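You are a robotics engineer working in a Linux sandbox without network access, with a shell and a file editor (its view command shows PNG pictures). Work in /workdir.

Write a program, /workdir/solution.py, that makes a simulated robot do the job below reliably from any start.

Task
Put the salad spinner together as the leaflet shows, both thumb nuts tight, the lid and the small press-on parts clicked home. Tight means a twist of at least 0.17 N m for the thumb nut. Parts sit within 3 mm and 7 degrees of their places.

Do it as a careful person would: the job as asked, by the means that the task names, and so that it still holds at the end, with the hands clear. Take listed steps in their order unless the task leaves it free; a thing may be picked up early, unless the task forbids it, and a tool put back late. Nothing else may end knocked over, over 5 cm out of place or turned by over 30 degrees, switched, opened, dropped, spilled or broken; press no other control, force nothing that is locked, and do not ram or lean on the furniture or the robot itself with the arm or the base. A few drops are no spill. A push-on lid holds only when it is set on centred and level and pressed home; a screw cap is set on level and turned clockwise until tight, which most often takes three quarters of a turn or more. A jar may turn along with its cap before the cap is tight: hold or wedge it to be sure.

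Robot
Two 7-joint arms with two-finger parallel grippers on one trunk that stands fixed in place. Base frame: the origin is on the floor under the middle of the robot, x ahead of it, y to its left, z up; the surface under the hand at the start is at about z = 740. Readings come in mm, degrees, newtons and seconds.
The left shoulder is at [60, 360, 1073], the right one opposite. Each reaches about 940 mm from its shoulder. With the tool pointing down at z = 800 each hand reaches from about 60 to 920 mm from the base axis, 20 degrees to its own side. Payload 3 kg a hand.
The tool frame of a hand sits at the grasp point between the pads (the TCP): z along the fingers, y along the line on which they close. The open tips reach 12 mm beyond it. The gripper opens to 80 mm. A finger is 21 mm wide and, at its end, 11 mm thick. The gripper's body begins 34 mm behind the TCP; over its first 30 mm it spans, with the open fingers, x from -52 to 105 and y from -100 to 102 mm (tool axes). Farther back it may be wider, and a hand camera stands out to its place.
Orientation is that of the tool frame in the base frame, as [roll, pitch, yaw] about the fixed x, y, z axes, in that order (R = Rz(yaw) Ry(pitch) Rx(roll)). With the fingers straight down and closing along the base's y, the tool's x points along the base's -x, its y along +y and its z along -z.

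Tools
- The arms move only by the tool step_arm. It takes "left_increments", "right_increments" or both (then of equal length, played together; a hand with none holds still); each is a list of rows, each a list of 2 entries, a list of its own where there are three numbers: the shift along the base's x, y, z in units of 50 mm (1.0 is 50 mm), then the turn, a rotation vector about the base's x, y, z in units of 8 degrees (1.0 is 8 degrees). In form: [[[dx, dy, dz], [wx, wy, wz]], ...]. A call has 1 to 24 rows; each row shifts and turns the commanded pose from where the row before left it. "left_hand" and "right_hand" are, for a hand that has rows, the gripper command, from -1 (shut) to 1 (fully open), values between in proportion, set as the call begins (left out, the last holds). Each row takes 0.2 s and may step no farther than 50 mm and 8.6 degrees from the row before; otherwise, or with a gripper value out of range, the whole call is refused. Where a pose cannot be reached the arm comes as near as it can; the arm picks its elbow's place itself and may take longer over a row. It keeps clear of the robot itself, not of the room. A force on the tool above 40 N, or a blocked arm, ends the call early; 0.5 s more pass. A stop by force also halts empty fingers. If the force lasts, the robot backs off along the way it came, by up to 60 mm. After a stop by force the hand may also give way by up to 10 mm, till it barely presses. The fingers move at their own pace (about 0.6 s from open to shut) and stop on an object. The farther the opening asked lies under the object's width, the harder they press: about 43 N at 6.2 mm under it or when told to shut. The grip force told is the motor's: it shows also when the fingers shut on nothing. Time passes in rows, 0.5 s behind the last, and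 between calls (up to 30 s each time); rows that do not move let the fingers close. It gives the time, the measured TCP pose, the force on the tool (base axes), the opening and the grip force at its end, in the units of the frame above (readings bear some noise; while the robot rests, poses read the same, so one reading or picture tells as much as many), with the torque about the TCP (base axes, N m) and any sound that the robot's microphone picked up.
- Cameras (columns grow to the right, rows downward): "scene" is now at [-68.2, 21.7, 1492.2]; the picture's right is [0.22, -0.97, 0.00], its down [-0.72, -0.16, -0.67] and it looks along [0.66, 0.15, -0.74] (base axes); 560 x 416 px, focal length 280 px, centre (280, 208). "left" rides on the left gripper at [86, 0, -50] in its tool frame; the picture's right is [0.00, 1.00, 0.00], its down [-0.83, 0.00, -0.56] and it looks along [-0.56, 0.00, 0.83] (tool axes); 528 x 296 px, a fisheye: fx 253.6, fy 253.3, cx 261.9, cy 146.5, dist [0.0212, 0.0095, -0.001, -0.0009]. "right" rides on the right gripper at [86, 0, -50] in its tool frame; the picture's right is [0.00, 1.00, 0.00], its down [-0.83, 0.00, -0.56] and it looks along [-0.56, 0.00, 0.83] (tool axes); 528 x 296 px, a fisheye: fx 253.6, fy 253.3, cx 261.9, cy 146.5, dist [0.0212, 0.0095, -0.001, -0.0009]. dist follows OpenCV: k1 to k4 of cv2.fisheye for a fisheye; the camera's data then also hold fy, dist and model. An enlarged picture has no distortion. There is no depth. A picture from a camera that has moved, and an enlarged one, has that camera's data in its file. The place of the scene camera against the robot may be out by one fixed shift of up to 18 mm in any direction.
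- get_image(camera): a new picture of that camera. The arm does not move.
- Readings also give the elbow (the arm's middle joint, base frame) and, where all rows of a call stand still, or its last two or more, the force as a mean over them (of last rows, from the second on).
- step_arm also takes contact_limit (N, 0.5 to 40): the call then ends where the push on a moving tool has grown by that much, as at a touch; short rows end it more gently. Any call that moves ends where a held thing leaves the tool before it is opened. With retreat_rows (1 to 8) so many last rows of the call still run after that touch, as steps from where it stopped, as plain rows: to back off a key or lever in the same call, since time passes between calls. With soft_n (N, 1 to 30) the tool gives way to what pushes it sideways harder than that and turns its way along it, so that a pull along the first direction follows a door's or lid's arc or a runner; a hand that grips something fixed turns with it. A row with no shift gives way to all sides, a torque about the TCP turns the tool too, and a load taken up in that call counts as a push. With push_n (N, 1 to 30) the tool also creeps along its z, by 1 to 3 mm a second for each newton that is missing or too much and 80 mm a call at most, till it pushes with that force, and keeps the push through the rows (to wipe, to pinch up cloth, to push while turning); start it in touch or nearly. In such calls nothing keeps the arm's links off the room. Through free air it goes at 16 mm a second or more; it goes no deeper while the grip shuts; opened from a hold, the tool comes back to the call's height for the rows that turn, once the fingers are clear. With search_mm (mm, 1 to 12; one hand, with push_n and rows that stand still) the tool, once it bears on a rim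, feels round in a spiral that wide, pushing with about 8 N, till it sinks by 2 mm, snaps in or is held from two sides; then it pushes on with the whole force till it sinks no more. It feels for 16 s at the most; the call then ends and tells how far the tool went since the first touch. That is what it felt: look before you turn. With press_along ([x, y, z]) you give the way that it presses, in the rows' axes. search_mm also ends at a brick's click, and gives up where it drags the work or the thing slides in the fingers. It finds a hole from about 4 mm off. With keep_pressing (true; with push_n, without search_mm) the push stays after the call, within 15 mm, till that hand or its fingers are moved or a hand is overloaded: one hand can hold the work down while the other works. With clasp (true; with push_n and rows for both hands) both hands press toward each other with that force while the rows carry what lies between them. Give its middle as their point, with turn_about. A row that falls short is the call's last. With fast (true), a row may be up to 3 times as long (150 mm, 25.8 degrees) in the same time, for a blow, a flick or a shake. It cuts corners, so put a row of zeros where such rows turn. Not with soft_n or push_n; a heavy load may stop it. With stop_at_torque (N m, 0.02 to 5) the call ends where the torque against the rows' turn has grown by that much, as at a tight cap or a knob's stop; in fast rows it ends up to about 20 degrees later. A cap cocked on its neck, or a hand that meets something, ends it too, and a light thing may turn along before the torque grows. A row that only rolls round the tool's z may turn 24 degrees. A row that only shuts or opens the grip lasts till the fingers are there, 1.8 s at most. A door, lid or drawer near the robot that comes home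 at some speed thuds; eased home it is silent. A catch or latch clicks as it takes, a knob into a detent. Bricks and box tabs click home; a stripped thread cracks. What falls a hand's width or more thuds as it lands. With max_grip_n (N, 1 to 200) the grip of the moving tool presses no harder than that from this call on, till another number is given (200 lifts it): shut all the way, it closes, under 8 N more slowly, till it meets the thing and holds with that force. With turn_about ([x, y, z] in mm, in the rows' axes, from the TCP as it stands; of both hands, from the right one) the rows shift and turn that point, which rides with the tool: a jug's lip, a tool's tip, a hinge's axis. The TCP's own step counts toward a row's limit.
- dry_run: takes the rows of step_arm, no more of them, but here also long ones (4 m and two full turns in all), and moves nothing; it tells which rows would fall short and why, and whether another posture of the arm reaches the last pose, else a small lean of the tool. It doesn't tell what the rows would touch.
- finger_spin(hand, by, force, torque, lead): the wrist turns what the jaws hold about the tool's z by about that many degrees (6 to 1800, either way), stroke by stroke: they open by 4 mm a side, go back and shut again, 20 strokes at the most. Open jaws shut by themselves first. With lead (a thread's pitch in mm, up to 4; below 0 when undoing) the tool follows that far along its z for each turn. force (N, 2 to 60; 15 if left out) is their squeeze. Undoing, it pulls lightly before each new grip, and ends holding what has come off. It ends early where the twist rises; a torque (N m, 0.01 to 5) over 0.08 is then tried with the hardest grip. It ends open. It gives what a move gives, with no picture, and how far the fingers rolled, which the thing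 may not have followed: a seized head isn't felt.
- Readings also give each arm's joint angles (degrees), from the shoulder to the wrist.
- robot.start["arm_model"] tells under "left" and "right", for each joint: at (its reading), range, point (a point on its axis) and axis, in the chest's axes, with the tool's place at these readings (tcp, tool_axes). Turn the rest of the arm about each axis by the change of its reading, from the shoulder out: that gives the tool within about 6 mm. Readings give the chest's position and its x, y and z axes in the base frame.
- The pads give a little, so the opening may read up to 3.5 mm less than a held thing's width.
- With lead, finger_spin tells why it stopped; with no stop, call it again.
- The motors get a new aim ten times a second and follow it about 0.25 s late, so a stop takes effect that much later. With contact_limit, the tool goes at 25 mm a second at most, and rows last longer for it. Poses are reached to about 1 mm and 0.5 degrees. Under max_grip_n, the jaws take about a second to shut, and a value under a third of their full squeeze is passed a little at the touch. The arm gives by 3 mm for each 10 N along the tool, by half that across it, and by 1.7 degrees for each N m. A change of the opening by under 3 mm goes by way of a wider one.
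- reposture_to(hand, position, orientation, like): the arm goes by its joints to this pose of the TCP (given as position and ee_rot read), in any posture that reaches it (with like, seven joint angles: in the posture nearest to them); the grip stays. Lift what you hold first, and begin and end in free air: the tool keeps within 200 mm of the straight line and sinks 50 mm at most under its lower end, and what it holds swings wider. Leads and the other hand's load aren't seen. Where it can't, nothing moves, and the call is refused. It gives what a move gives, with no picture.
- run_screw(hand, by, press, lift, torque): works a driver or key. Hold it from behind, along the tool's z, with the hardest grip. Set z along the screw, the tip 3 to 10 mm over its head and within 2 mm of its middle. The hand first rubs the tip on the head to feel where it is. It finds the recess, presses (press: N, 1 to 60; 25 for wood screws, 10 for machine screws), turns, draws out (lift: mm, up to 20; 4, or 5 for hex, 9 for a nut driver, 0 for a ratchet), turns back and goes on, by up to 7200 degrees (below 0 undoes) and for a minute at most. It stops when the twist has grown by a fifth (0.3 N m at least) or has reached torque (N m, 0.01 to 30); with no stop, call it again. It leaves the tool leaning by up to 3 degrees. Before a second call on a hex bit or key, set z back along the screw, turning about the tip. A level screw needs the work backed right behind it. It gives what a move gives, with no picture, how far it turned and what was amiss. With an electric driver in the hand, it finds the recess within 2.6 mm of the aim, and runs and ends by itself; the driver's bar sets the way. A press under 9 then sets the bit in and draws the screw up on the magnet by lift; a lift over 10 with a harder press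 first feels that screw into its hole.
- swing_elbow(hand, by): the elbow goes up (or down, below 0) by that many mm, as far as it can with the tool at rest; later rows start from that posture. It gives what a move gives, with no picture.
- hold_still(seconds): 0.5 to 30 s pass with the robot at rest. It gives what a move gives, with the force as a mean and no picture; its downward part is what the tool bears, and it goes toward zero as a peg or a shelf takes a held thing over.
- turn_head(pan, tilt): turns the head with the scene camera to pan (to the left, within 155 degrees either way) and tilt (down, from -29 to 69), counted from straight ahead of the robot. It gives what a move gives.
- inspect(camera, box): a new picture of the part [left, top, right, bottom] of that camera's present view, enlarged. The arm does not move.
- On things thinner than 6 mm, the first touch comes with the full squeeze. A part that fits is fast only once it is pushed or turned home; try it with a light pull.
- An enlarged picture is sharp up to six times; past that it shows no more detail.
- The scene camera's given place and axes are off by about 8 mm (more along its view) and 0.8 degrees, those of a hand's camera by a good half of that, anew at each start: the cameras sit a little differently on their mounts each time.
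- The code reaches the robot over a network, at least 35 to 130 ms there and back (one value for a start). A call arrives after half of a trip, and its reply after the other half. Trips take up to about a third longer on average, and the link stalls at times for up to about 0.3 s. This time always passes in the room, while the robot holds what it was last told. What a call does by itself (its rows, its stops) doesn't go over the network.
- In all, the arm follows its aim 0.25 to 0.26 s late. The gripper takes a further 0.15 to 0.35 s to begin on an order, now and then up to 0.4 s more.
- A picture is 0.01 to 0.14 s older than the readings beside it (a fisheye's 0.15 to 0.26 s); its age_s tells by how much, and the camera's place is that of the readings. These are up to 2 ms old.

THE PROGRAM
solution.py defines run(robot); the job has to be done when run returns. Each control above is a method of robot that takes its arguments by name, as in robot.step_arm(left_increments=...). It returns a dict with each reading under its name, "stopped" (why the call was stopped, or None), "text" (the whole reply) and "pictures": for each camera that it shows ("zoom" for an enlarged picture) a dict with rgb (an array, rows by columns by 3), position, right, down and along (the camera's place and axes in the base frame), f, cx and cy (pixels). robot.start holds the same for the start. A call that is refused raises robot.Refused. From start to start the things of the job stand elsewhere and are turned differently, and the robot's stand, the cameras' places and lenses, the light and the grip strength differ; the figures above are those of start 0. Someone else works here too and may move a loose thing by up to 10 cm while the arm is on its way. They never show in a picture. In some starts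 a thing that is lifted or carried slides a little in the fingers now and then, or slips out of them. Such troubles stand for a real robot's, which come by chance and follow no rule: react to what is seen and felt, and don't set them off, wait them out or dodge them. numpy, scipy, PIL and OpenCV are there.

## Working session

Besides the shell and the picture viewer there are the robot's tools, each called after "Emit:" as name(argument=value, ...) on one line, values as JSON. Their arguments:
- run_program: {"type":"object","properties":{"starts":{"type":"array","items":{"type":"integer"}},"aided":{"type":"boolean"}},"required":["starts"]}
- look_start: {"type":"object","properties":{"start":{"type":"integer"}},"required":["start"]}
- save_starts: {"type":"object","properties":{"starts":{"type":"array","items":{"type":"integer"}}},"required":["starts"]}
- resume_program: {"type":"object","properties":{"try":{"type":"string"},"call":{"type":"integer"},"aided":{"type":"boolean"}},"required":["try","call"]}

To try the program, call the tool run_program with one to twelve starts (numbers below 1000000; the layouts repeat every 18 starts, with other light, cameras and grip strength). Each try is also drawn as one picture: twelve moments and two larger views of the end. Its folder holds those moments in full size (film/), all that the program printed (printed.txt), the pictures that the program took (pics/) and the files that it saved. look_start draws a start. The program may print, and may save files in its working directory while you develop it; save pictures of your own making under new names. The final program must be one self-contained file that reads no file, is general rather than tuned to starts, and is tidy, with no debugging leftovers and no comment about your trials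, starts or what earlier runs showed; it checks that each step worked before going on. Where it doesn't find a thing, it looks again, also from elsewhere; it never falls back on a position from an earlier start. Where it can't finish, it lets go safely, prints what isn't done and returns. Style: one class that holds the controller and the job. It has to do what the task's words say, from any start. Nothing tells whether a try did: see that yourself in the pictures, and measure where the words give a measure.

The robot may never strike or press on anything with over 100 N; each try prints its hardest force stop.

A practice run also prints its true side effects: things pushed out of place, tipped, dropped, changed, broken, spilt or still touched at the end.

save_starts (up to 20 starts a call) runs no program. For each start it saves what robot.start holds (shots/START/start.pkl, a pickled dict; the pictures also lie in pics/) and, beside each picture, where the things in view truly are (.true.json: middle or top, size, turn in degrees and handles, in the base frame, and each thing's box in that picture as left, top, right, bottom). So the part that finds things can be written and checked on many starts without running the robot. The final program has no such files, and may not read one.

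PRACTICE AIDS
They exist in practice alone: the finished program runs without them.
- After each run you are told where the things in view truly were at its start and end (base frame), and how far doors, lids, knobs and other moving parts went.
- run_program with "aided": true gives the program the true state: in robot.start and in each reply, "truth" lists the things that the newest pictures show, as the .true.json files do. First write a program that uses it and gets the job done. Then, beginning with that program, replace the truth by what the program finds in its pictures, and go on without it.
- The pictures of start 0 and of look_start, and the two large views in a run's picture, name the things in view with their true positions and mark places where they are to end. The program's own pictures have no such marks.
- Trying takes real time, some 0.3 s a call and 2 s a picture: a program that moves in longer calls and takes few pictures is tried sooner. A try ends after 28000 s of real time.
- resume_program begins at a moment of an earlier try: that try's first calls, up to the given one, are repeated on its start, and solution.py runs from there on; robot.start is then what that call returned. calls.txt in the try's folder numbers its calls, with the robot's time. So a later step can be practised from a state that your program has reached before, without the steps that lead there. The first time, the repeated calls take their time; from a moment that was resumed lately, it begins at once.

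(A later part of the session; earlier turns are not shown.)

Emit:
run_program(starts=[0,1,2,3,4,5,6,8,11,14], aided=true)

```text
start 0: the program ran to its end; ended at 1302 s after 768 calls; force stops 0; side effects: none; picture: runs/039_start0/film.png
truly, at the start (base frame, mm): spinner bowl middle [566.0, 288.0, 790.0], turned 83.0 degrees; pivot bush middle [653.0, -65.0, 752.0], turned -131.0 degrees; spinner basket middle [757.0, 531.0, 792.0], turned -91.0 degrees; small gear middle [623.0, -221.0, 745.0], turned -13.0 degrees; idler gear middle [601.0, 114.0, 745.0], turned 67.0 degrees; large gear middle [660.0, 6.0, 768.0], turned -90.0 degrees; gear cover middle [745.0, -64.0, 758.0], turned -90.0 degrees; spinner crank middle [523.0, -245.0, 753.0], turned 53.0 degrees; spinner lid middle [541.0, 525.0, 778.0], turned 3.0 degrees; thumb nut middle [725.0, 136.0, 747.0], turned -64.0 degrees; thumb nut middle [483.0, 96.0, 747.0], turned 175.0 degrees; brake button middle [821.0, -114.0, 751.0], turned 180.0 degrees; drain stopper middle [478.0, 144.0, 751.0], turned 56.0 degrees; axle cap middle [455.0, -128.0, 746.0], turned 134.0 degrees; spinner grip middle [846.0, 8.0, 750.0], turned 94.0 degrees; gear tray middle [645.0, -64.0, 749.0], turned -90.0 degrees
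truly, at the end (base frame, mm): spinner bowl middle [572.0, 277.0, 790.0], turned 67.0 degrees; pivot bush middle [568.0, 279.0, 756.0], turned 104.0 degrees; spinner basket middle [568.0, 279.0, 802.0], turned -137.0 degrees; small gear middle [568.0, 278.0, 850.0], turned 134.0 degrees; idler gear middle [557.0, 303.0, 850.0], turned -155.0 degrees; large gear middle [592.0, 332.0, 869.0], turned -112.0 degrees; gear cover middle [581.0, 289.0, 859.0], turned 67.0 degrees; spinner crank middle [577.0, 337.0, 891.0], turned 159.0 degrees; spinner lid middle [569.0, 279.0, 866.0], turned 67.0 degrees; thumb nut middle [620.0, 283.0, 868.0], turned -49.0 degrees; thumb nut middle [548.0, 231.0, 868.0], turned -79.0 degrees; brake button middle [568.0, 278.0, 871.0], turned 85.0 degrees; drain stopper middle [616.0, 220.0, 847.0], turned 152.0 degrees; axle cap middle [591.0, 332.0, 901.0], turned 123.0 degrees; spinner grip middle [558.0, 345.0, 900.0], turned 152.0 degrees; red napkin middle [616.0, -596.0, 762.0]
#229 cover: the cover does not go home
#296 nut 1: the nut 1 is no longer where it was
#697 grip: the grip is no longer where it was
The salad spinner is put together.

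start 1: the program ran to its end; ended at 651 s after 324 calls; force stops 0; side effects: none; picture: runs/039_start1/film.png
truly, at the start (base frame, mm): spinner bowl middle [725.0, 221.0, 790.0], turned -175.0 degrees; pivot bush middle [680.0, 39.0, 752.0], turned 177.0 degrees; spinner basket middle [874.0, 642.0, 792.0], turned 94.0 degrees; small gear middle [558.0, 147.0, 745.0], turned -84.0 degrees; idler gear middle [632.0, 46.0, 749.0], turned -173.0 degrees; large gear middle [554.0, -251.0, 764.0], turned -162.0 degrees; gear cover middle [795.0, -64.0, 758.0], turned -90.0 degrees; spinner crank middle [878.0, 115.0, 753.0], turned -13.0 degrees; spinner lid middle [631.0, 487.0, 778.0], turned -72.0 degrees; thumb nut middle [732.0, -174.0, 751.0], turned 138.0 degrees; thumb nut middle [498.0, -140.0, 747.0], turned -26.0 degrees; brake button middle [717.0, -230.0, 751.0], turned -172.0 degrees; drain stopper middle [676.0, -44.0, 755.0], turned -165.0 degrees; axle cap middle [514.0, -94.0, 746.0], turned 150.0 degrees; spinner grip middle [644.0, -231.0, 755.0], turned 164.0 degrees; gear tray middle [695.0, -64.0, 749.0], turned -90.0 degrees
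truly, at the end (base frame, mm): spinner bowl middle [725.0, 221.0, 790.0], turned -175.0 degrees; pivot bush middle [725.0, 217.0, 756.0], turned 127.0 degrees; spinner basket middle [726.0, 217.0, 802.0], turned -100.0 degrees; small gear middle [726.0, 217.0, 850.0], turned -100.0 degrees; idler gear middle [631.0, 46.0, 749.0], turned -173.0 degrees; large gear middle [554.0, -251.0, 764.0], turned -162.0 degrees; gear cover middle [795.0, -64.0, 758.0], turned -90.0 degrees; spinner crank middle [878.0, 115.0, 753.0], turned -13.0 degrees; spinner lid middle [725.0, 217.0, 866.0], turned -176.0 degrees; thumb nut middle [732.0, -174.0, 751.0], turned 138.0 degrees; thumb nut middle [498.0, -140.0, 747.0], turned -26.0 degrees; brake button middle [717.0, -230.0, 751.0], turned -172.0 degrees; drain stopper middle [676.0, -44.0, 755.0], turned -165.0 degrees; axle cap middle [514.0, -94.0, 746.0], turned 150.0 degrees; spinner grip middle [644.0, -231.0, 755.0], turned 164.0 degrees; gear tray middle [695.0, -64.0, 749.0], turned -90.0 degrees
#166 idler gear: the idler gear was not gripped
#199 idler gear: the idler gear was not gripped
#236 idler gear: the idler gear was not gripped
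#279 idler gear: the idler gear was not gripped
#324 idler gear the idler gear was not gripped

start 2: the program ran to its end; ended at 606 s after 299 calls; force stops 0; side effects: spinner lid is still touched; picture: runs/039_start2/film.png
truly, at the start (base frame, mm): spinner bowl middle [645.0, 186.0, 790.0], turned -90.0 degrees; pivot bush middle [595.0, -95.0, 752.0], turned -12.0 degrees; spinner basket middle [793.0, 653.0, 792.0], turned -16.0 degrees; small gear middle [777.0, -299.0, 745.0], turned -67.0 degrees; idler gear middle [812.0, 98.0, 745.0], turned 141.0 degrees; large gear middle [724.0, -20.0, 768.0], turned -89.0 degrees; gear cover middle [810.0, -89.0, 758.0], turned -89.0 degrees; spinner crank middle [633.0, -316.0, 753.0], turned 133.0 degrees; spinner lid middle [705.0, 403.0, 778.0], turned -91.0 degrees; thumb nut middle [505.0, -101.0, 747.0], turned 77.0 degrees; thumb nut middle [567.0, -259.0, 747.0], turned 106.0 degrees; brake button middle [800.0, 261.0, 751.0], turned 152.0 degrees; drain stopper middle [688.0, -150.0, 755.0], turned -13.0 degrees; axle cap middle [513.0, 109.0, 746.0], turned -76.0 degrees; spinner grip middle [578.0, -187.0, 759.0], turned -87.0 degrees; gear tray middle [710.0, -91.0, 749.0], turned -89.0 degrees
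truly, at the end (base frame, mm): spinner bowl middle [640.0, 185.0, 790.0], turned -93.0 degrees; pivot bush middle [645.0, 185.0, 756.0], turned -33.0 degrees; spinner basket middle [644.0, 185.0, 802.0], turned -60.0 degrees; small gear middle [644.0, 184.0, 850.0], turned 30.0 degrees; idler gear middle [812.0, 98.0, 745.0], turned 141.0 degrees; large gear middle [724.0, -20.0, 768.0], turned -89.0 degrees; gear cover middle [810.0, -89.0, 758.0], turned -89.0 degrees; spinner crank middle [633.0, -316.0, 753.0], turned 133.0 degrees; spinner lid middle [644.0, 184.0, 866.0], turned -94.0 degrees; thumb nut middle [505.0, -101.0, 747.0], turned 77.0 degrees; thumb nut middle [567.0, -259.0, 747.0], turned 106.0 degrees; brake button middle [800.0, 261.0, 751.0], turned 152.0 degrees; drain stopper middle [688.0, -150.0, 755.0], turned -13.0 degrees; axle cap middle [513.0, 109.0, 746.0], turned -76.0 degrees; spinner grip middle [578.0, -187.0, 759.0], turned -87.0 degrees; gear tray middle [710.0, -91.0, 749.0], turned -89.0 degrees
#148 idler gear: the fingers met something on their way to the idler gear
#183 idler gear: the fingers met something on their way to the idler gear
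#227 idler gear: the fingers met something on their way to the idler gear
#268 idler gear: the fingers met something on their way to the idler gear
#299 idler gear the fingers met something on their way to the idler gear

start 3: the program ran to its end; ended at 408 s after 190 calls; force stops 0; side effects: none; picture: runs/039_start3/film.png
truly, at the start (base frame, mm): spinner bowl middle [590.0, 148.0, 790.0], turned 46.0 degrees; pivot bush middle [595.0, -133.0, 752.0], turned 13.0 degrees; spinner basket middle [840.0, 522.0, 792.0], turned -142.0 degrees; small gear middle [723.0, -422.0, 745.0], turned 93.0 degrees; idler gear middle [823.0, 96.0, 745.0], turned 177.0 degrees; large gear middle [742.0, -43.0, 764.0], turned 78.0 degrees; gear cover middle [758.0, -211.0, 758.0], turned -89.0 degrees; spinner crank middle [461.0, -52.0, 753.0], turned -66.0 degrees; spinner lid middle [585.0, 425.0, 778.0], turned -105.0 degrees; thumb nut middle [610.0, -422.0, 747.0], turned 42.0 degrees; thumb nut middle [462.0, -172.0, 747.0], turned 77.0 degrees; brake button middle [714.0, -353.0, 751.0], turned 139.0 degrees; drain stopper middle [635.0, -322.0, 755.0], turned -172.0 degrees; axle cap middle [546.0, -256.0, 750.0], turned 52.0 degrees; spinner grip middle [593.0, -20.0, 755.0], turned -59.0 degrees; gear tray middle [658.0, -212.0, 749.0], turned -89.0 degrees
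truly, at the end (base frame, mm): spinner bowl middle [584.0, 156.0, 790.0], turned 39.0 degrees; pivot bush middle [582.0, 159.0, 756.0], turned 56.0 degrees; spinner basket middle [582.0, 159.0, 802.0], turned -98.0 degrees; small gear middle [600.0, 152.0, 850.0], turned -2.0 degrees; idler gear middle [823.0, 96.0, 745.0], turned 177.0 degrees; large gear middle [742.0, -43.0, 764.0], turned 78.0 degrees; gear cover middle [758.0, -211.0, 758.0], turned -89.0 degrees; spinner crank middle [461.0, -52.0, 753.0], turned -66.0 degrees; spinner lid middle [582.0, 159.0, 866.0], turned 39.0 degrees; thumb nut middle [610.0, -422.0, 747.0], turned 42.0 degrees; thumb nut middle [462.0, -172.0, 747.0], turned 77.0 degrees; brake button middle [714.0, -353.0, 751.0], turned 139.0 degrees; drain stopper middle [635.0, -322.0, 755.0], turned -172.0 degrees; axle cap middle [546.0, -256.0, 750.0], turned 52.0 degrees; spinner grip middle [593.0, -20.0, 755.0], turned -59.0 degrees; red napkin middle [616.0, -746.0, 762.0]
#188 small gear: the small gear does not sit at home
#188 small gear: there is no room to take the small gear
small gear: there is no room to take the small gear
#188 small gear: there is no room to take the small gear
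small gear: there is no room to take the small gear
#188 small gear: there is no room to take the small gear
Not fitted: small gear, idler gear, large gear, cover, nut 1, nut 2, button, stopper, crank, cap, grip

start 4: the program ran to its end; ended at 1106 s after 683 calls; force stops 0; side effects: none; picture: runs/039_start4/film.png
truly, at the start (base frame, mm): spinner bowl middle [710.0, 198.0, 790.0], turned 175.0 degrees; pivot bush middle [623.0, -35.0, 752.0], turned -3.0 degrees; spinner basket middle [846.0, 476.0, 792.0], turned 8.0 degrees; small gear middle [550.0, -39.0, 749.0], turned -173.0 degrees; idler gear middle [607.0, -301.0, 745.0], turned 139.0 degrees; large gear middle [532.0, 280.0, 764.0], turned -124.0 degrees; gear cover middle [745.0, -114.0, 758.0], turned -90.0 degrees; spinner crank middle [505.0, 75.0, 753.0], turned -112.0 degrees; spinner lid middle [615.0, 449.0, 778.0], turned -94.0 degrees; thumb nut middle [616.0, 29.0, 747.0], turned -9.0 degrees; thumb nut middle [621.0, -152.0, 751.0], turned 21.0 degrees; brake button middle [507.0, -130.0, 755.0], turned 90.0 degrees; drain stopper middle [662.0, -310.0, 751.0], turned 20.0 degrees; axle cap middle [663.0, -32.0, 750.0], turned -177.0 degrees; spinner grip middle [514.0, -184.0, 759.0], turned 65.0 degrees; gear tray middle [645.0, -114.0, 749.0], turned -90.0 degrees
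truly, at the end (base frame, mm): spinner bowl middle [710.0, 205.0, 790.0], turned 167.0 degrees; pivot bush middle [709.0, 201.0, 756.0], turned -16.0 degrees; spinner basket middle [709.0, 200.0, 802.0], turned -32.0 degrees; small gear middle [709.0, 200.0, 850.0], turned 59.0 degrees; idler gear middle [687.0, 185.0, 850.0], turned -1.0 degrees; large gear middle [653.0, 214.0, 869.0], turned -81.0 degrees; gear cover middle [696.0, 213.0, 859.0], turned 167.0 degrees; spinner crank middle [655.0, 199.0, 891.0], turned -81.0 degrees; spinner lid middle [710.0, 201.0, 866.0], turned 167.0 degrees; thumb nut middle [760.0, 190.0, 868.0], turned -136.0 degrees; thumb nut middle [696.0, 251.0, 868.0], turned 102.0 degrees; brake button middle [709.0, 202.0, 871.0], turned 117.0 degrees; drain stopper middle [758.0, 258.0, 847.0], turned -118.0 degrees; axle cap middle [653.0, 214.0, 901.0], turned -122.0 degrees; spinner grip middle [659.0, 178.0, 900.0], turned 141.0 degrees; red napkin middle [616.0, -646.0, 762.0]
The salad spinner is put together.

start 5: the program ran to its end; ended at 832 s after 403 calls; force stops 0; side effects: none; picture: runs/039_start5/film.png
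truly, at the start (base frame, mm): spinner bowl middle [754.0, 299.0, 790.0], turned 4.0 degrees; pivot bush middle [608.0, 305.0, 748.0], turned -163.0 degrees; spinner basket middle [812.0, 621.0, 792.0], turned -28.0 degrees; small gear middle [554.0, 144.0, 745.0], turned 12.0 degrees; idler gear middle [499.0, -106.0, 749.0], turned 119.0 degrees; large gear middle [660.0, 56.0, 768.0], turned -90.0 degrees; gear cover middle [745.0, -14.0, 758.0], turned -90.0 degrees; spinner crank middle [610.0, -177.0, 753.0], turned -164.0 degrees; spinner lid middle [566.0, 540.0, 778.0], turned -82.0 degrees; thumb nut middle [575.0, -252.0, 747.0], turned -130.0 degrees; thumb nut middle [759.0, 153.0, 747.0], turned -135.0 degrees; brake button middle [540.0, 8.0, 755.0], turned -144.0 degrees; drain stopper middle [700.0, -210.0, 751.0], turned -48.0 degrees; axle cap middle [567.0, 221.0, 746.0], turned 178.0 degrees; spinner grip middle [547.0, 95.0, 759.0], turned 42.0 degrees; gear tray middle [645.0, -14.0, 749.0], turned -90.0 degrees
truly, at the end (base frame, mm): spinner bowl middle [757.0, 298.0, 790.0], turned 11.0 degrees; pivot bush middle [757.0, 303.0, 756.0], turned 126.0 degrees; spinner basket middle [757.0, 303.0, 802.0], turned -24.0 degrees; small gear middle [756.0, 303.0, 850.0], turned -24.0 degrees; idler gear middle [499.0, -106.0, 749.0], turned 119.0 degrees; large gear middle [660.0, 56.0, 768.0], turned -90.0 degrees; gear cover middle [745.0, -14.0, 758.0], turned -90.0 degrees; spinner crank middle [610.0, -177.0, 753.0], turned -164.0 degrees; spinner lid middle [757.0, 302.0, 866.0], turned 12.0 degrees; thumb nut middle [575.0, -252.0, 747.0], turned -130.0 degrees; thumb nut middle [759.0, 153.0, 747.0], turned -135.0 degrees; brake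 button middle [540.0, 8.0, 755.0], turned -144.0 degrees; drain stopper middle [700.0, -210.0, 751.0], turned -48.0 degrees; axle cap middle [567.0, 221.0, 746.0], turned 178.0 degrees; spinner grip middle [547.0, 95.0, 759.0], turned 42.0 degrees; gear tray middle [645.0, -14.0, 749.0], turned -90.0 degrees
#186 idler gear: the idler gear was not gripped
#225 idler gear: the idler gear was not gripped
#264 idler gear: the idler gear was not gripped
#314 idler gear: the idler gear was not gripped
#403 idler gear the idler gear was not gripped

start 6: the program ran to its end; ended at 464 s after 204 calls; force stops 0; side effects: spinner bowl is still touched; picture: runs/039_start6/film.png
truly, at the start (base frame, mm): spinner bowl middle [595.0, 236.0, 790.0], turned -90.0 degrees; pivot bush middle [744.0, 162.0, 748.0], turned -112.0 degrees; spinner basket middle [815.0, 575.0, 792.0], turned -79.0 degrees; small gear middle [456.0, 255.0, 745.0], turned 37.0 degrees; idler gear middle [625.0, -15.0, 749.0], turned -89.0 degrees; large gear middle [615.0, -262.0, 764.0], turned 167.0 degrees; gear cover middle [745.0, -64.0, 758.0], turned -90.0 degrees; spinner crank middle [847.0, 62.0, 753.0], turned -127.0 degrees; spinner lid middle [585.0, 471.0, 778.0], turned -175.0 degrees; thumb nut middle [733.0, -176.0, 751.0], turned 92.0 degrees; thumb nut middle [606.0, 111.0, 747.0], turned -78.0 degrees; brake button middle [462.0, 29.0, 751.0], turned 52.0 degrees; drain stopper middle [521.0, -250.0, 751.0], turned -83.0 degrees; axle cap middle [516.0, -67.0, 750.0], turned 107.0 degrees; spinner grip middle [508.0, 92.0, 755.0], turned -82.0 degrees; gear tray middle [645.0, -64.0, 749.0], turned -90.0 degrees
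truly, at the end (base frame, mm): spinner bowl middle [594.0, 236.0, 790.0], turned -90.0 degrees; pivot bush middle [744.0, 162.0, 748.0], turned -112.0 degrees; spinner basket middle [815.0, 575.0, 792.0], turned -79.0 degrees; small gear middle [456.0, 255.0, 745.0], turned 37.0 degrees; idler gear middle [625.0, -15.0, 749.0], turned -89.0 degrees; large gear middle [615.0, -262.0, 764.0], turned 167.0 degrees; gear cover middle [745.0, -64.0, 758.0], turned -90.0 degrees; spinner crank middle [847.0, 62.0, 753.0], turned -127.0 degrees; spinner lid middle [585.0, 471.0, 778.0], turned -175.0 degrees; thumb nut middle [733.0, -176.0, 751.0], turned 92.0 degrees; thumb nut middle [606.0, 111.0, 747.0], turned -78.0 degrees; brake button middle [462.0, 29.0, 751.0], turned 52.0 degrees; drain stopper middle [521.0, -250.0, 751.0], turned -83.0 degrees; axle cap middle [516.0, -67.0, 750.0], turned 107.0 degrees; spinner grip middle [508.0, 92.0, 755.0], turned -82.0 degrees; spinner leaflet middle [995.0, 197.0, 873.0], turned -92.0 degrees
#53 bush: the fingers met something on their way to the bush
#92 bush: the fingers met something on their way to the bush
#127 bush: the fingers met something on their way to the bush
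#162 bush: the fingers met something on their way to the bush
#204 bush the fingers met something on their way to the bush

start 8: the program ran to its end; ended at 1460 s after 789 calls; force stops 0; side effects: none; picture: runs/039_start8/film.png
truly, at the start (base frame, mm): spinner bowl middle [570.0, 177.0, 790.0], turned -94.0 degrees; pivot bush middle [464.0, -139.0, 748.0], turned 109.0 degrees; spinner basket middle [816.0, 558.0, 792.0], turned 148.0 degrees; small gear middle [536.0, -5.0, 745.0], turned -116.0 degrees; idler gear middle [652.0, -259.0, 749.0], turned -141.0 degrees; large gear middle [744.0, 159.0, 764.0], turned -147.0 degrees; gear cover middle [745.0, -164.0, 758.0], turned -90.0 degrees; spinner crank middle [814.0, 61.0, 753.0], turned 118.0 degrees; spinner lid middle [575.0, 447.0, 778.0], turned -4.0 degrees; thumb nut middle [746.0, 82.0, 747.0], turned -123.0 degrees; thumb nut middle [549.0, -375.0, 747.0], turned 100.0 degrees; brake button middle [468.0, -42.0, 751.0], turned 31.0 degrees; drain stopper middle [581.0, -313.0, 751.0], turned 9.0 degrees; axle cap middle [702.0, -382.0, 746.0], turned -112.0 degrees; spinner grip middle [840.0, -79.0, 755.0], turned 78.0 degrees; gear tray middle [645.0, -164.0, 749.0], turned -90.0 degrees
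truly, at the end (base frame, mm): spinner bowl middle [554.0, 157.0, 790.0], turned -105.0 degrees; pivot bush middle [557.0, 156.0, 756.0], turned 149.0 degrees; spinner basket middle [557.0, 156.0, 802.0], turned 92.0 degrees; small gear middle [557.0, 156.0, 850.0], turned -177.0 degrees; idler gear middle [573.0, 134.0, 850.0], turned 91.0 degrees; large gear middle [542.0, 101.0, 869.0], turned -86.0 degrees; gear cover middle [545.0, 145.0, 859.0], turned -105.0 degrees; spinner crank middle [558.0, 101.0, 891.0], turned 4.0 degrees; spinner lid middle [557.0, 156.0, 866.0], turned -105.0 degrees; thumb nut middle [570.0, 207.0, 868.0], turned 102.0 degrees; thumb nut middle [507.0, 145.0, 868.0], turned 145.0 degrees; brake button middle [557.0, 157.0, 871.0], turned 5.0 degrees; drain stopper middle [502.0, 207.0, 847.0], turned -46.0 degrees; axle cap middle [542.0, 100.0, 901.0], turned 130.0 degrees; spinner grip middle [579.0, 103.0, 900.0], turned 125.0 degrees; red napkin middle [616.0, -696.0, 762.0]
#105 basket: the basket does not go home
#233 small gear: the small gear slipped out of the fingers
The salad spinner is put together.

start 11: the program ran to its end; ended at 1258 s after 818 calls; force stops 0; side effects: none; picture: runs/039_start11/film.png
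truly, at the start (base frame, mm): spinner bowl middle [677.0, 218.0, 790.0], turned 3.0 degrees; pivot bush middle [509.0, -178.0, 752.0], turned -166.0 degrees; spinner basket middle [784.0, 561.0, 792.0], turned 80.0 degrees; small gear middle [434.0, 237.0, 745.0], turned -46.0 degrees; idler gear middle [434.0, 173.0, 745.0], turned -96.0 degrees; large gear middle [805.0, -32.0, 764.0], turned -165.0 degrees; gear cover middle [695.0, -114.0, 758.0], turned -90.0 degrees; spinner crank middle [425.0, 100.0, 753.0], turned 174.0 degrees; spinner lid middle [532.0, 480.0, 778.0], turned 22.0 degrees; thumb nut middle [617.0, -142.0, 751.0], turned -163.0 degrees; thumb nut middle [409.0, -119.0, 747.0], turned 90.0 degrees; brake button middle [788.0, -154.0, 751.0], turned 114.0 degrees; drain stopper middle [664.0, -231.0, 755.0], turned 9.0 degrees; axle cap middle [473.0, -268.0, 746.0], turned -130.0 degrees; spinner grip middle [587.0, -282.0, 755.0], turned 16.0 degrees; gear tray middle [595.0, -114.0, 749.0], turned -90.0 degrees
truly, at the end (base frame, mm): spinner bowl middle [587.0, -38.0, 794.0], turned 63.0 degrees; pivot bush middle [584.0, -36.0, 760.0], turned 129.0 degrees; spinner basket middle [584.0, -36.0, 806.0], turned 137.0 degrees; small gear middle [584.0, -37.0, 854.0], turned 48.0 degrees; idler gear middle [574.0, -10.0, 854.0], turned -68.0 degrees; large gear middle [611.0, 16.0, 873.0], turned 140.0 degrees; gear cover middle [598.0, -26.0, 863.0], turned 62.0 degrees; spinner crank middle [412.0, 107.0, 753.0], turned 173.0 degrees; spinner lid middle [584.0, -36.0, 870.0], turned 63.0 degrees; thumb nut middle [560.0, -82.0, 872.0], turned 127.0 degrees; thumb nut middle [636.0, -36.0, 872.0], turned 13.0 degrees; brake button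 middle [788.0, -154.0, 751.0], turned 114.0 degrees; drain stopper middle [637.0, -188.0, 755.0], turned 10.0 degrees; axle cap middle [473.0, -268.0, 746.0], turned -130.0 degrees; spinner grip middle [587.0, -282.0, 755.0], turned 16.0 degrees; glass weight middle [600.0, 429.0, 498.0], turned -90.0 degrees
#676 nut 2: the nut 2 is not on its stud
#693 nut 2: the spinner is no longer where it was
nut 2: the left arm was stopped: stopped in row 1 (left hand): the held thing left the tool; the commanded pose is now the measured one
#742 nut 2: the nut 2 is no longer where it was
#778 nut 2: the nut 2 is no longer where it was
#818 nut 2 the nut 2 is no longer where it was

start 14: the program ran to its end; ended at 449 s after 192 calls; force stops 0; side effects: none; picture: runs/039_start14/film.png
truly, at the start (base frame, mm): spinner bowl middle [654.0, 146.0, 790.0], turned 173.0 degrees; pivot bush middle [792.0, 100.0, 748.0], turned -165.0 degrees; spinner basket middle [837.0, 514.0, 792.0], turned 86.0 degrees; small gear middle [474.0, 94.0, 745.0], turned 68.0 degrees; idler gear middle [642.0, -1.0, 745.0], turned -131.0 degrees; large gear middle [631.0, -144.0, 768.0], turned 41.0 degrees; gear cover middle [745.0, -164.0, 758.0], turned -90.0 degrees; spinner crank middle [515.0, -353.0, 753.0], turned 79.0 degrees; spinner lid middle [585.0, 416.0, 778.0], turned -106.0 degrees; thumb nut middle [706.0, -357.0, 747.0], turned -124.0 degrees; thumb nut middle [545.0, -127.0, 751.0], turned 61.0 degrees; brake button middle [572.0, -4.0, 751.0], turned -64.0 degrees; drain stopper middle [499.0, -137.0, 755.0], turned -13.0 degrees; axle cap middle [464.0, -237.0, 746.0], turned 89.0 degrees; spinner grip middle [827.0, -147.0, 755.0], turned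 1.0 degrees; gear tray middle [645.0, -164.0, 749.0], turned -90.0 degrees
truly, at the end (base frame, mm): spinner bowl middle [729.0, 191.0, 790.0], turned 173.0 degrees; pivot bush middle [792.0, 100.0, 748.0], turned -165.0 degrees; spinner basket middle [837.0, 514.0, 792.0], turned 86.0 degrees; small gear middle [474.0, 94.0, 745.0], turned 68.0 degrees; idler gear middle [642.0, -1.0, 745.0], turned -131.0 degrees; large gear middle [631.0, -144.0, 768.0], turned 41.0 degrees; gear cover middle [745.0, -164.0, 758.0], turned -90.0 degrees; spinner crank middle [515.0, -353.0, 753.0], turned 79.0 degrees; spinner lid middle [585.0, 416.0, 778.0], turned -106.0 degrees; thumb nut middle [706.0, -357.0, 747.0], turned -124.0 degrees; thumb nut middle [545.0, -127.0, 751.0], turned 61.0 degrees; brake button middle [572.0, -4.0, 751.0], turned -64.0 degrees; drain stopper middle [499.0, -137.0, 755.0], turned -13.0 degrees; axle cap middle [464.0, -237.0, 746.0], turned 89.0 degrees; spinner grip middle [827.0, -147.0, 755.0], turned 1.0 degrees; red napkin middle [616.0, -696.0, 762.0]
#59 bush: there is no room to take the bush
#88 bush: there is no room to take the bush
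#119 bush: there is no room to take the bush
#154 bush: there is no room to take the bush
#192 bush there is no room to take the bush
```

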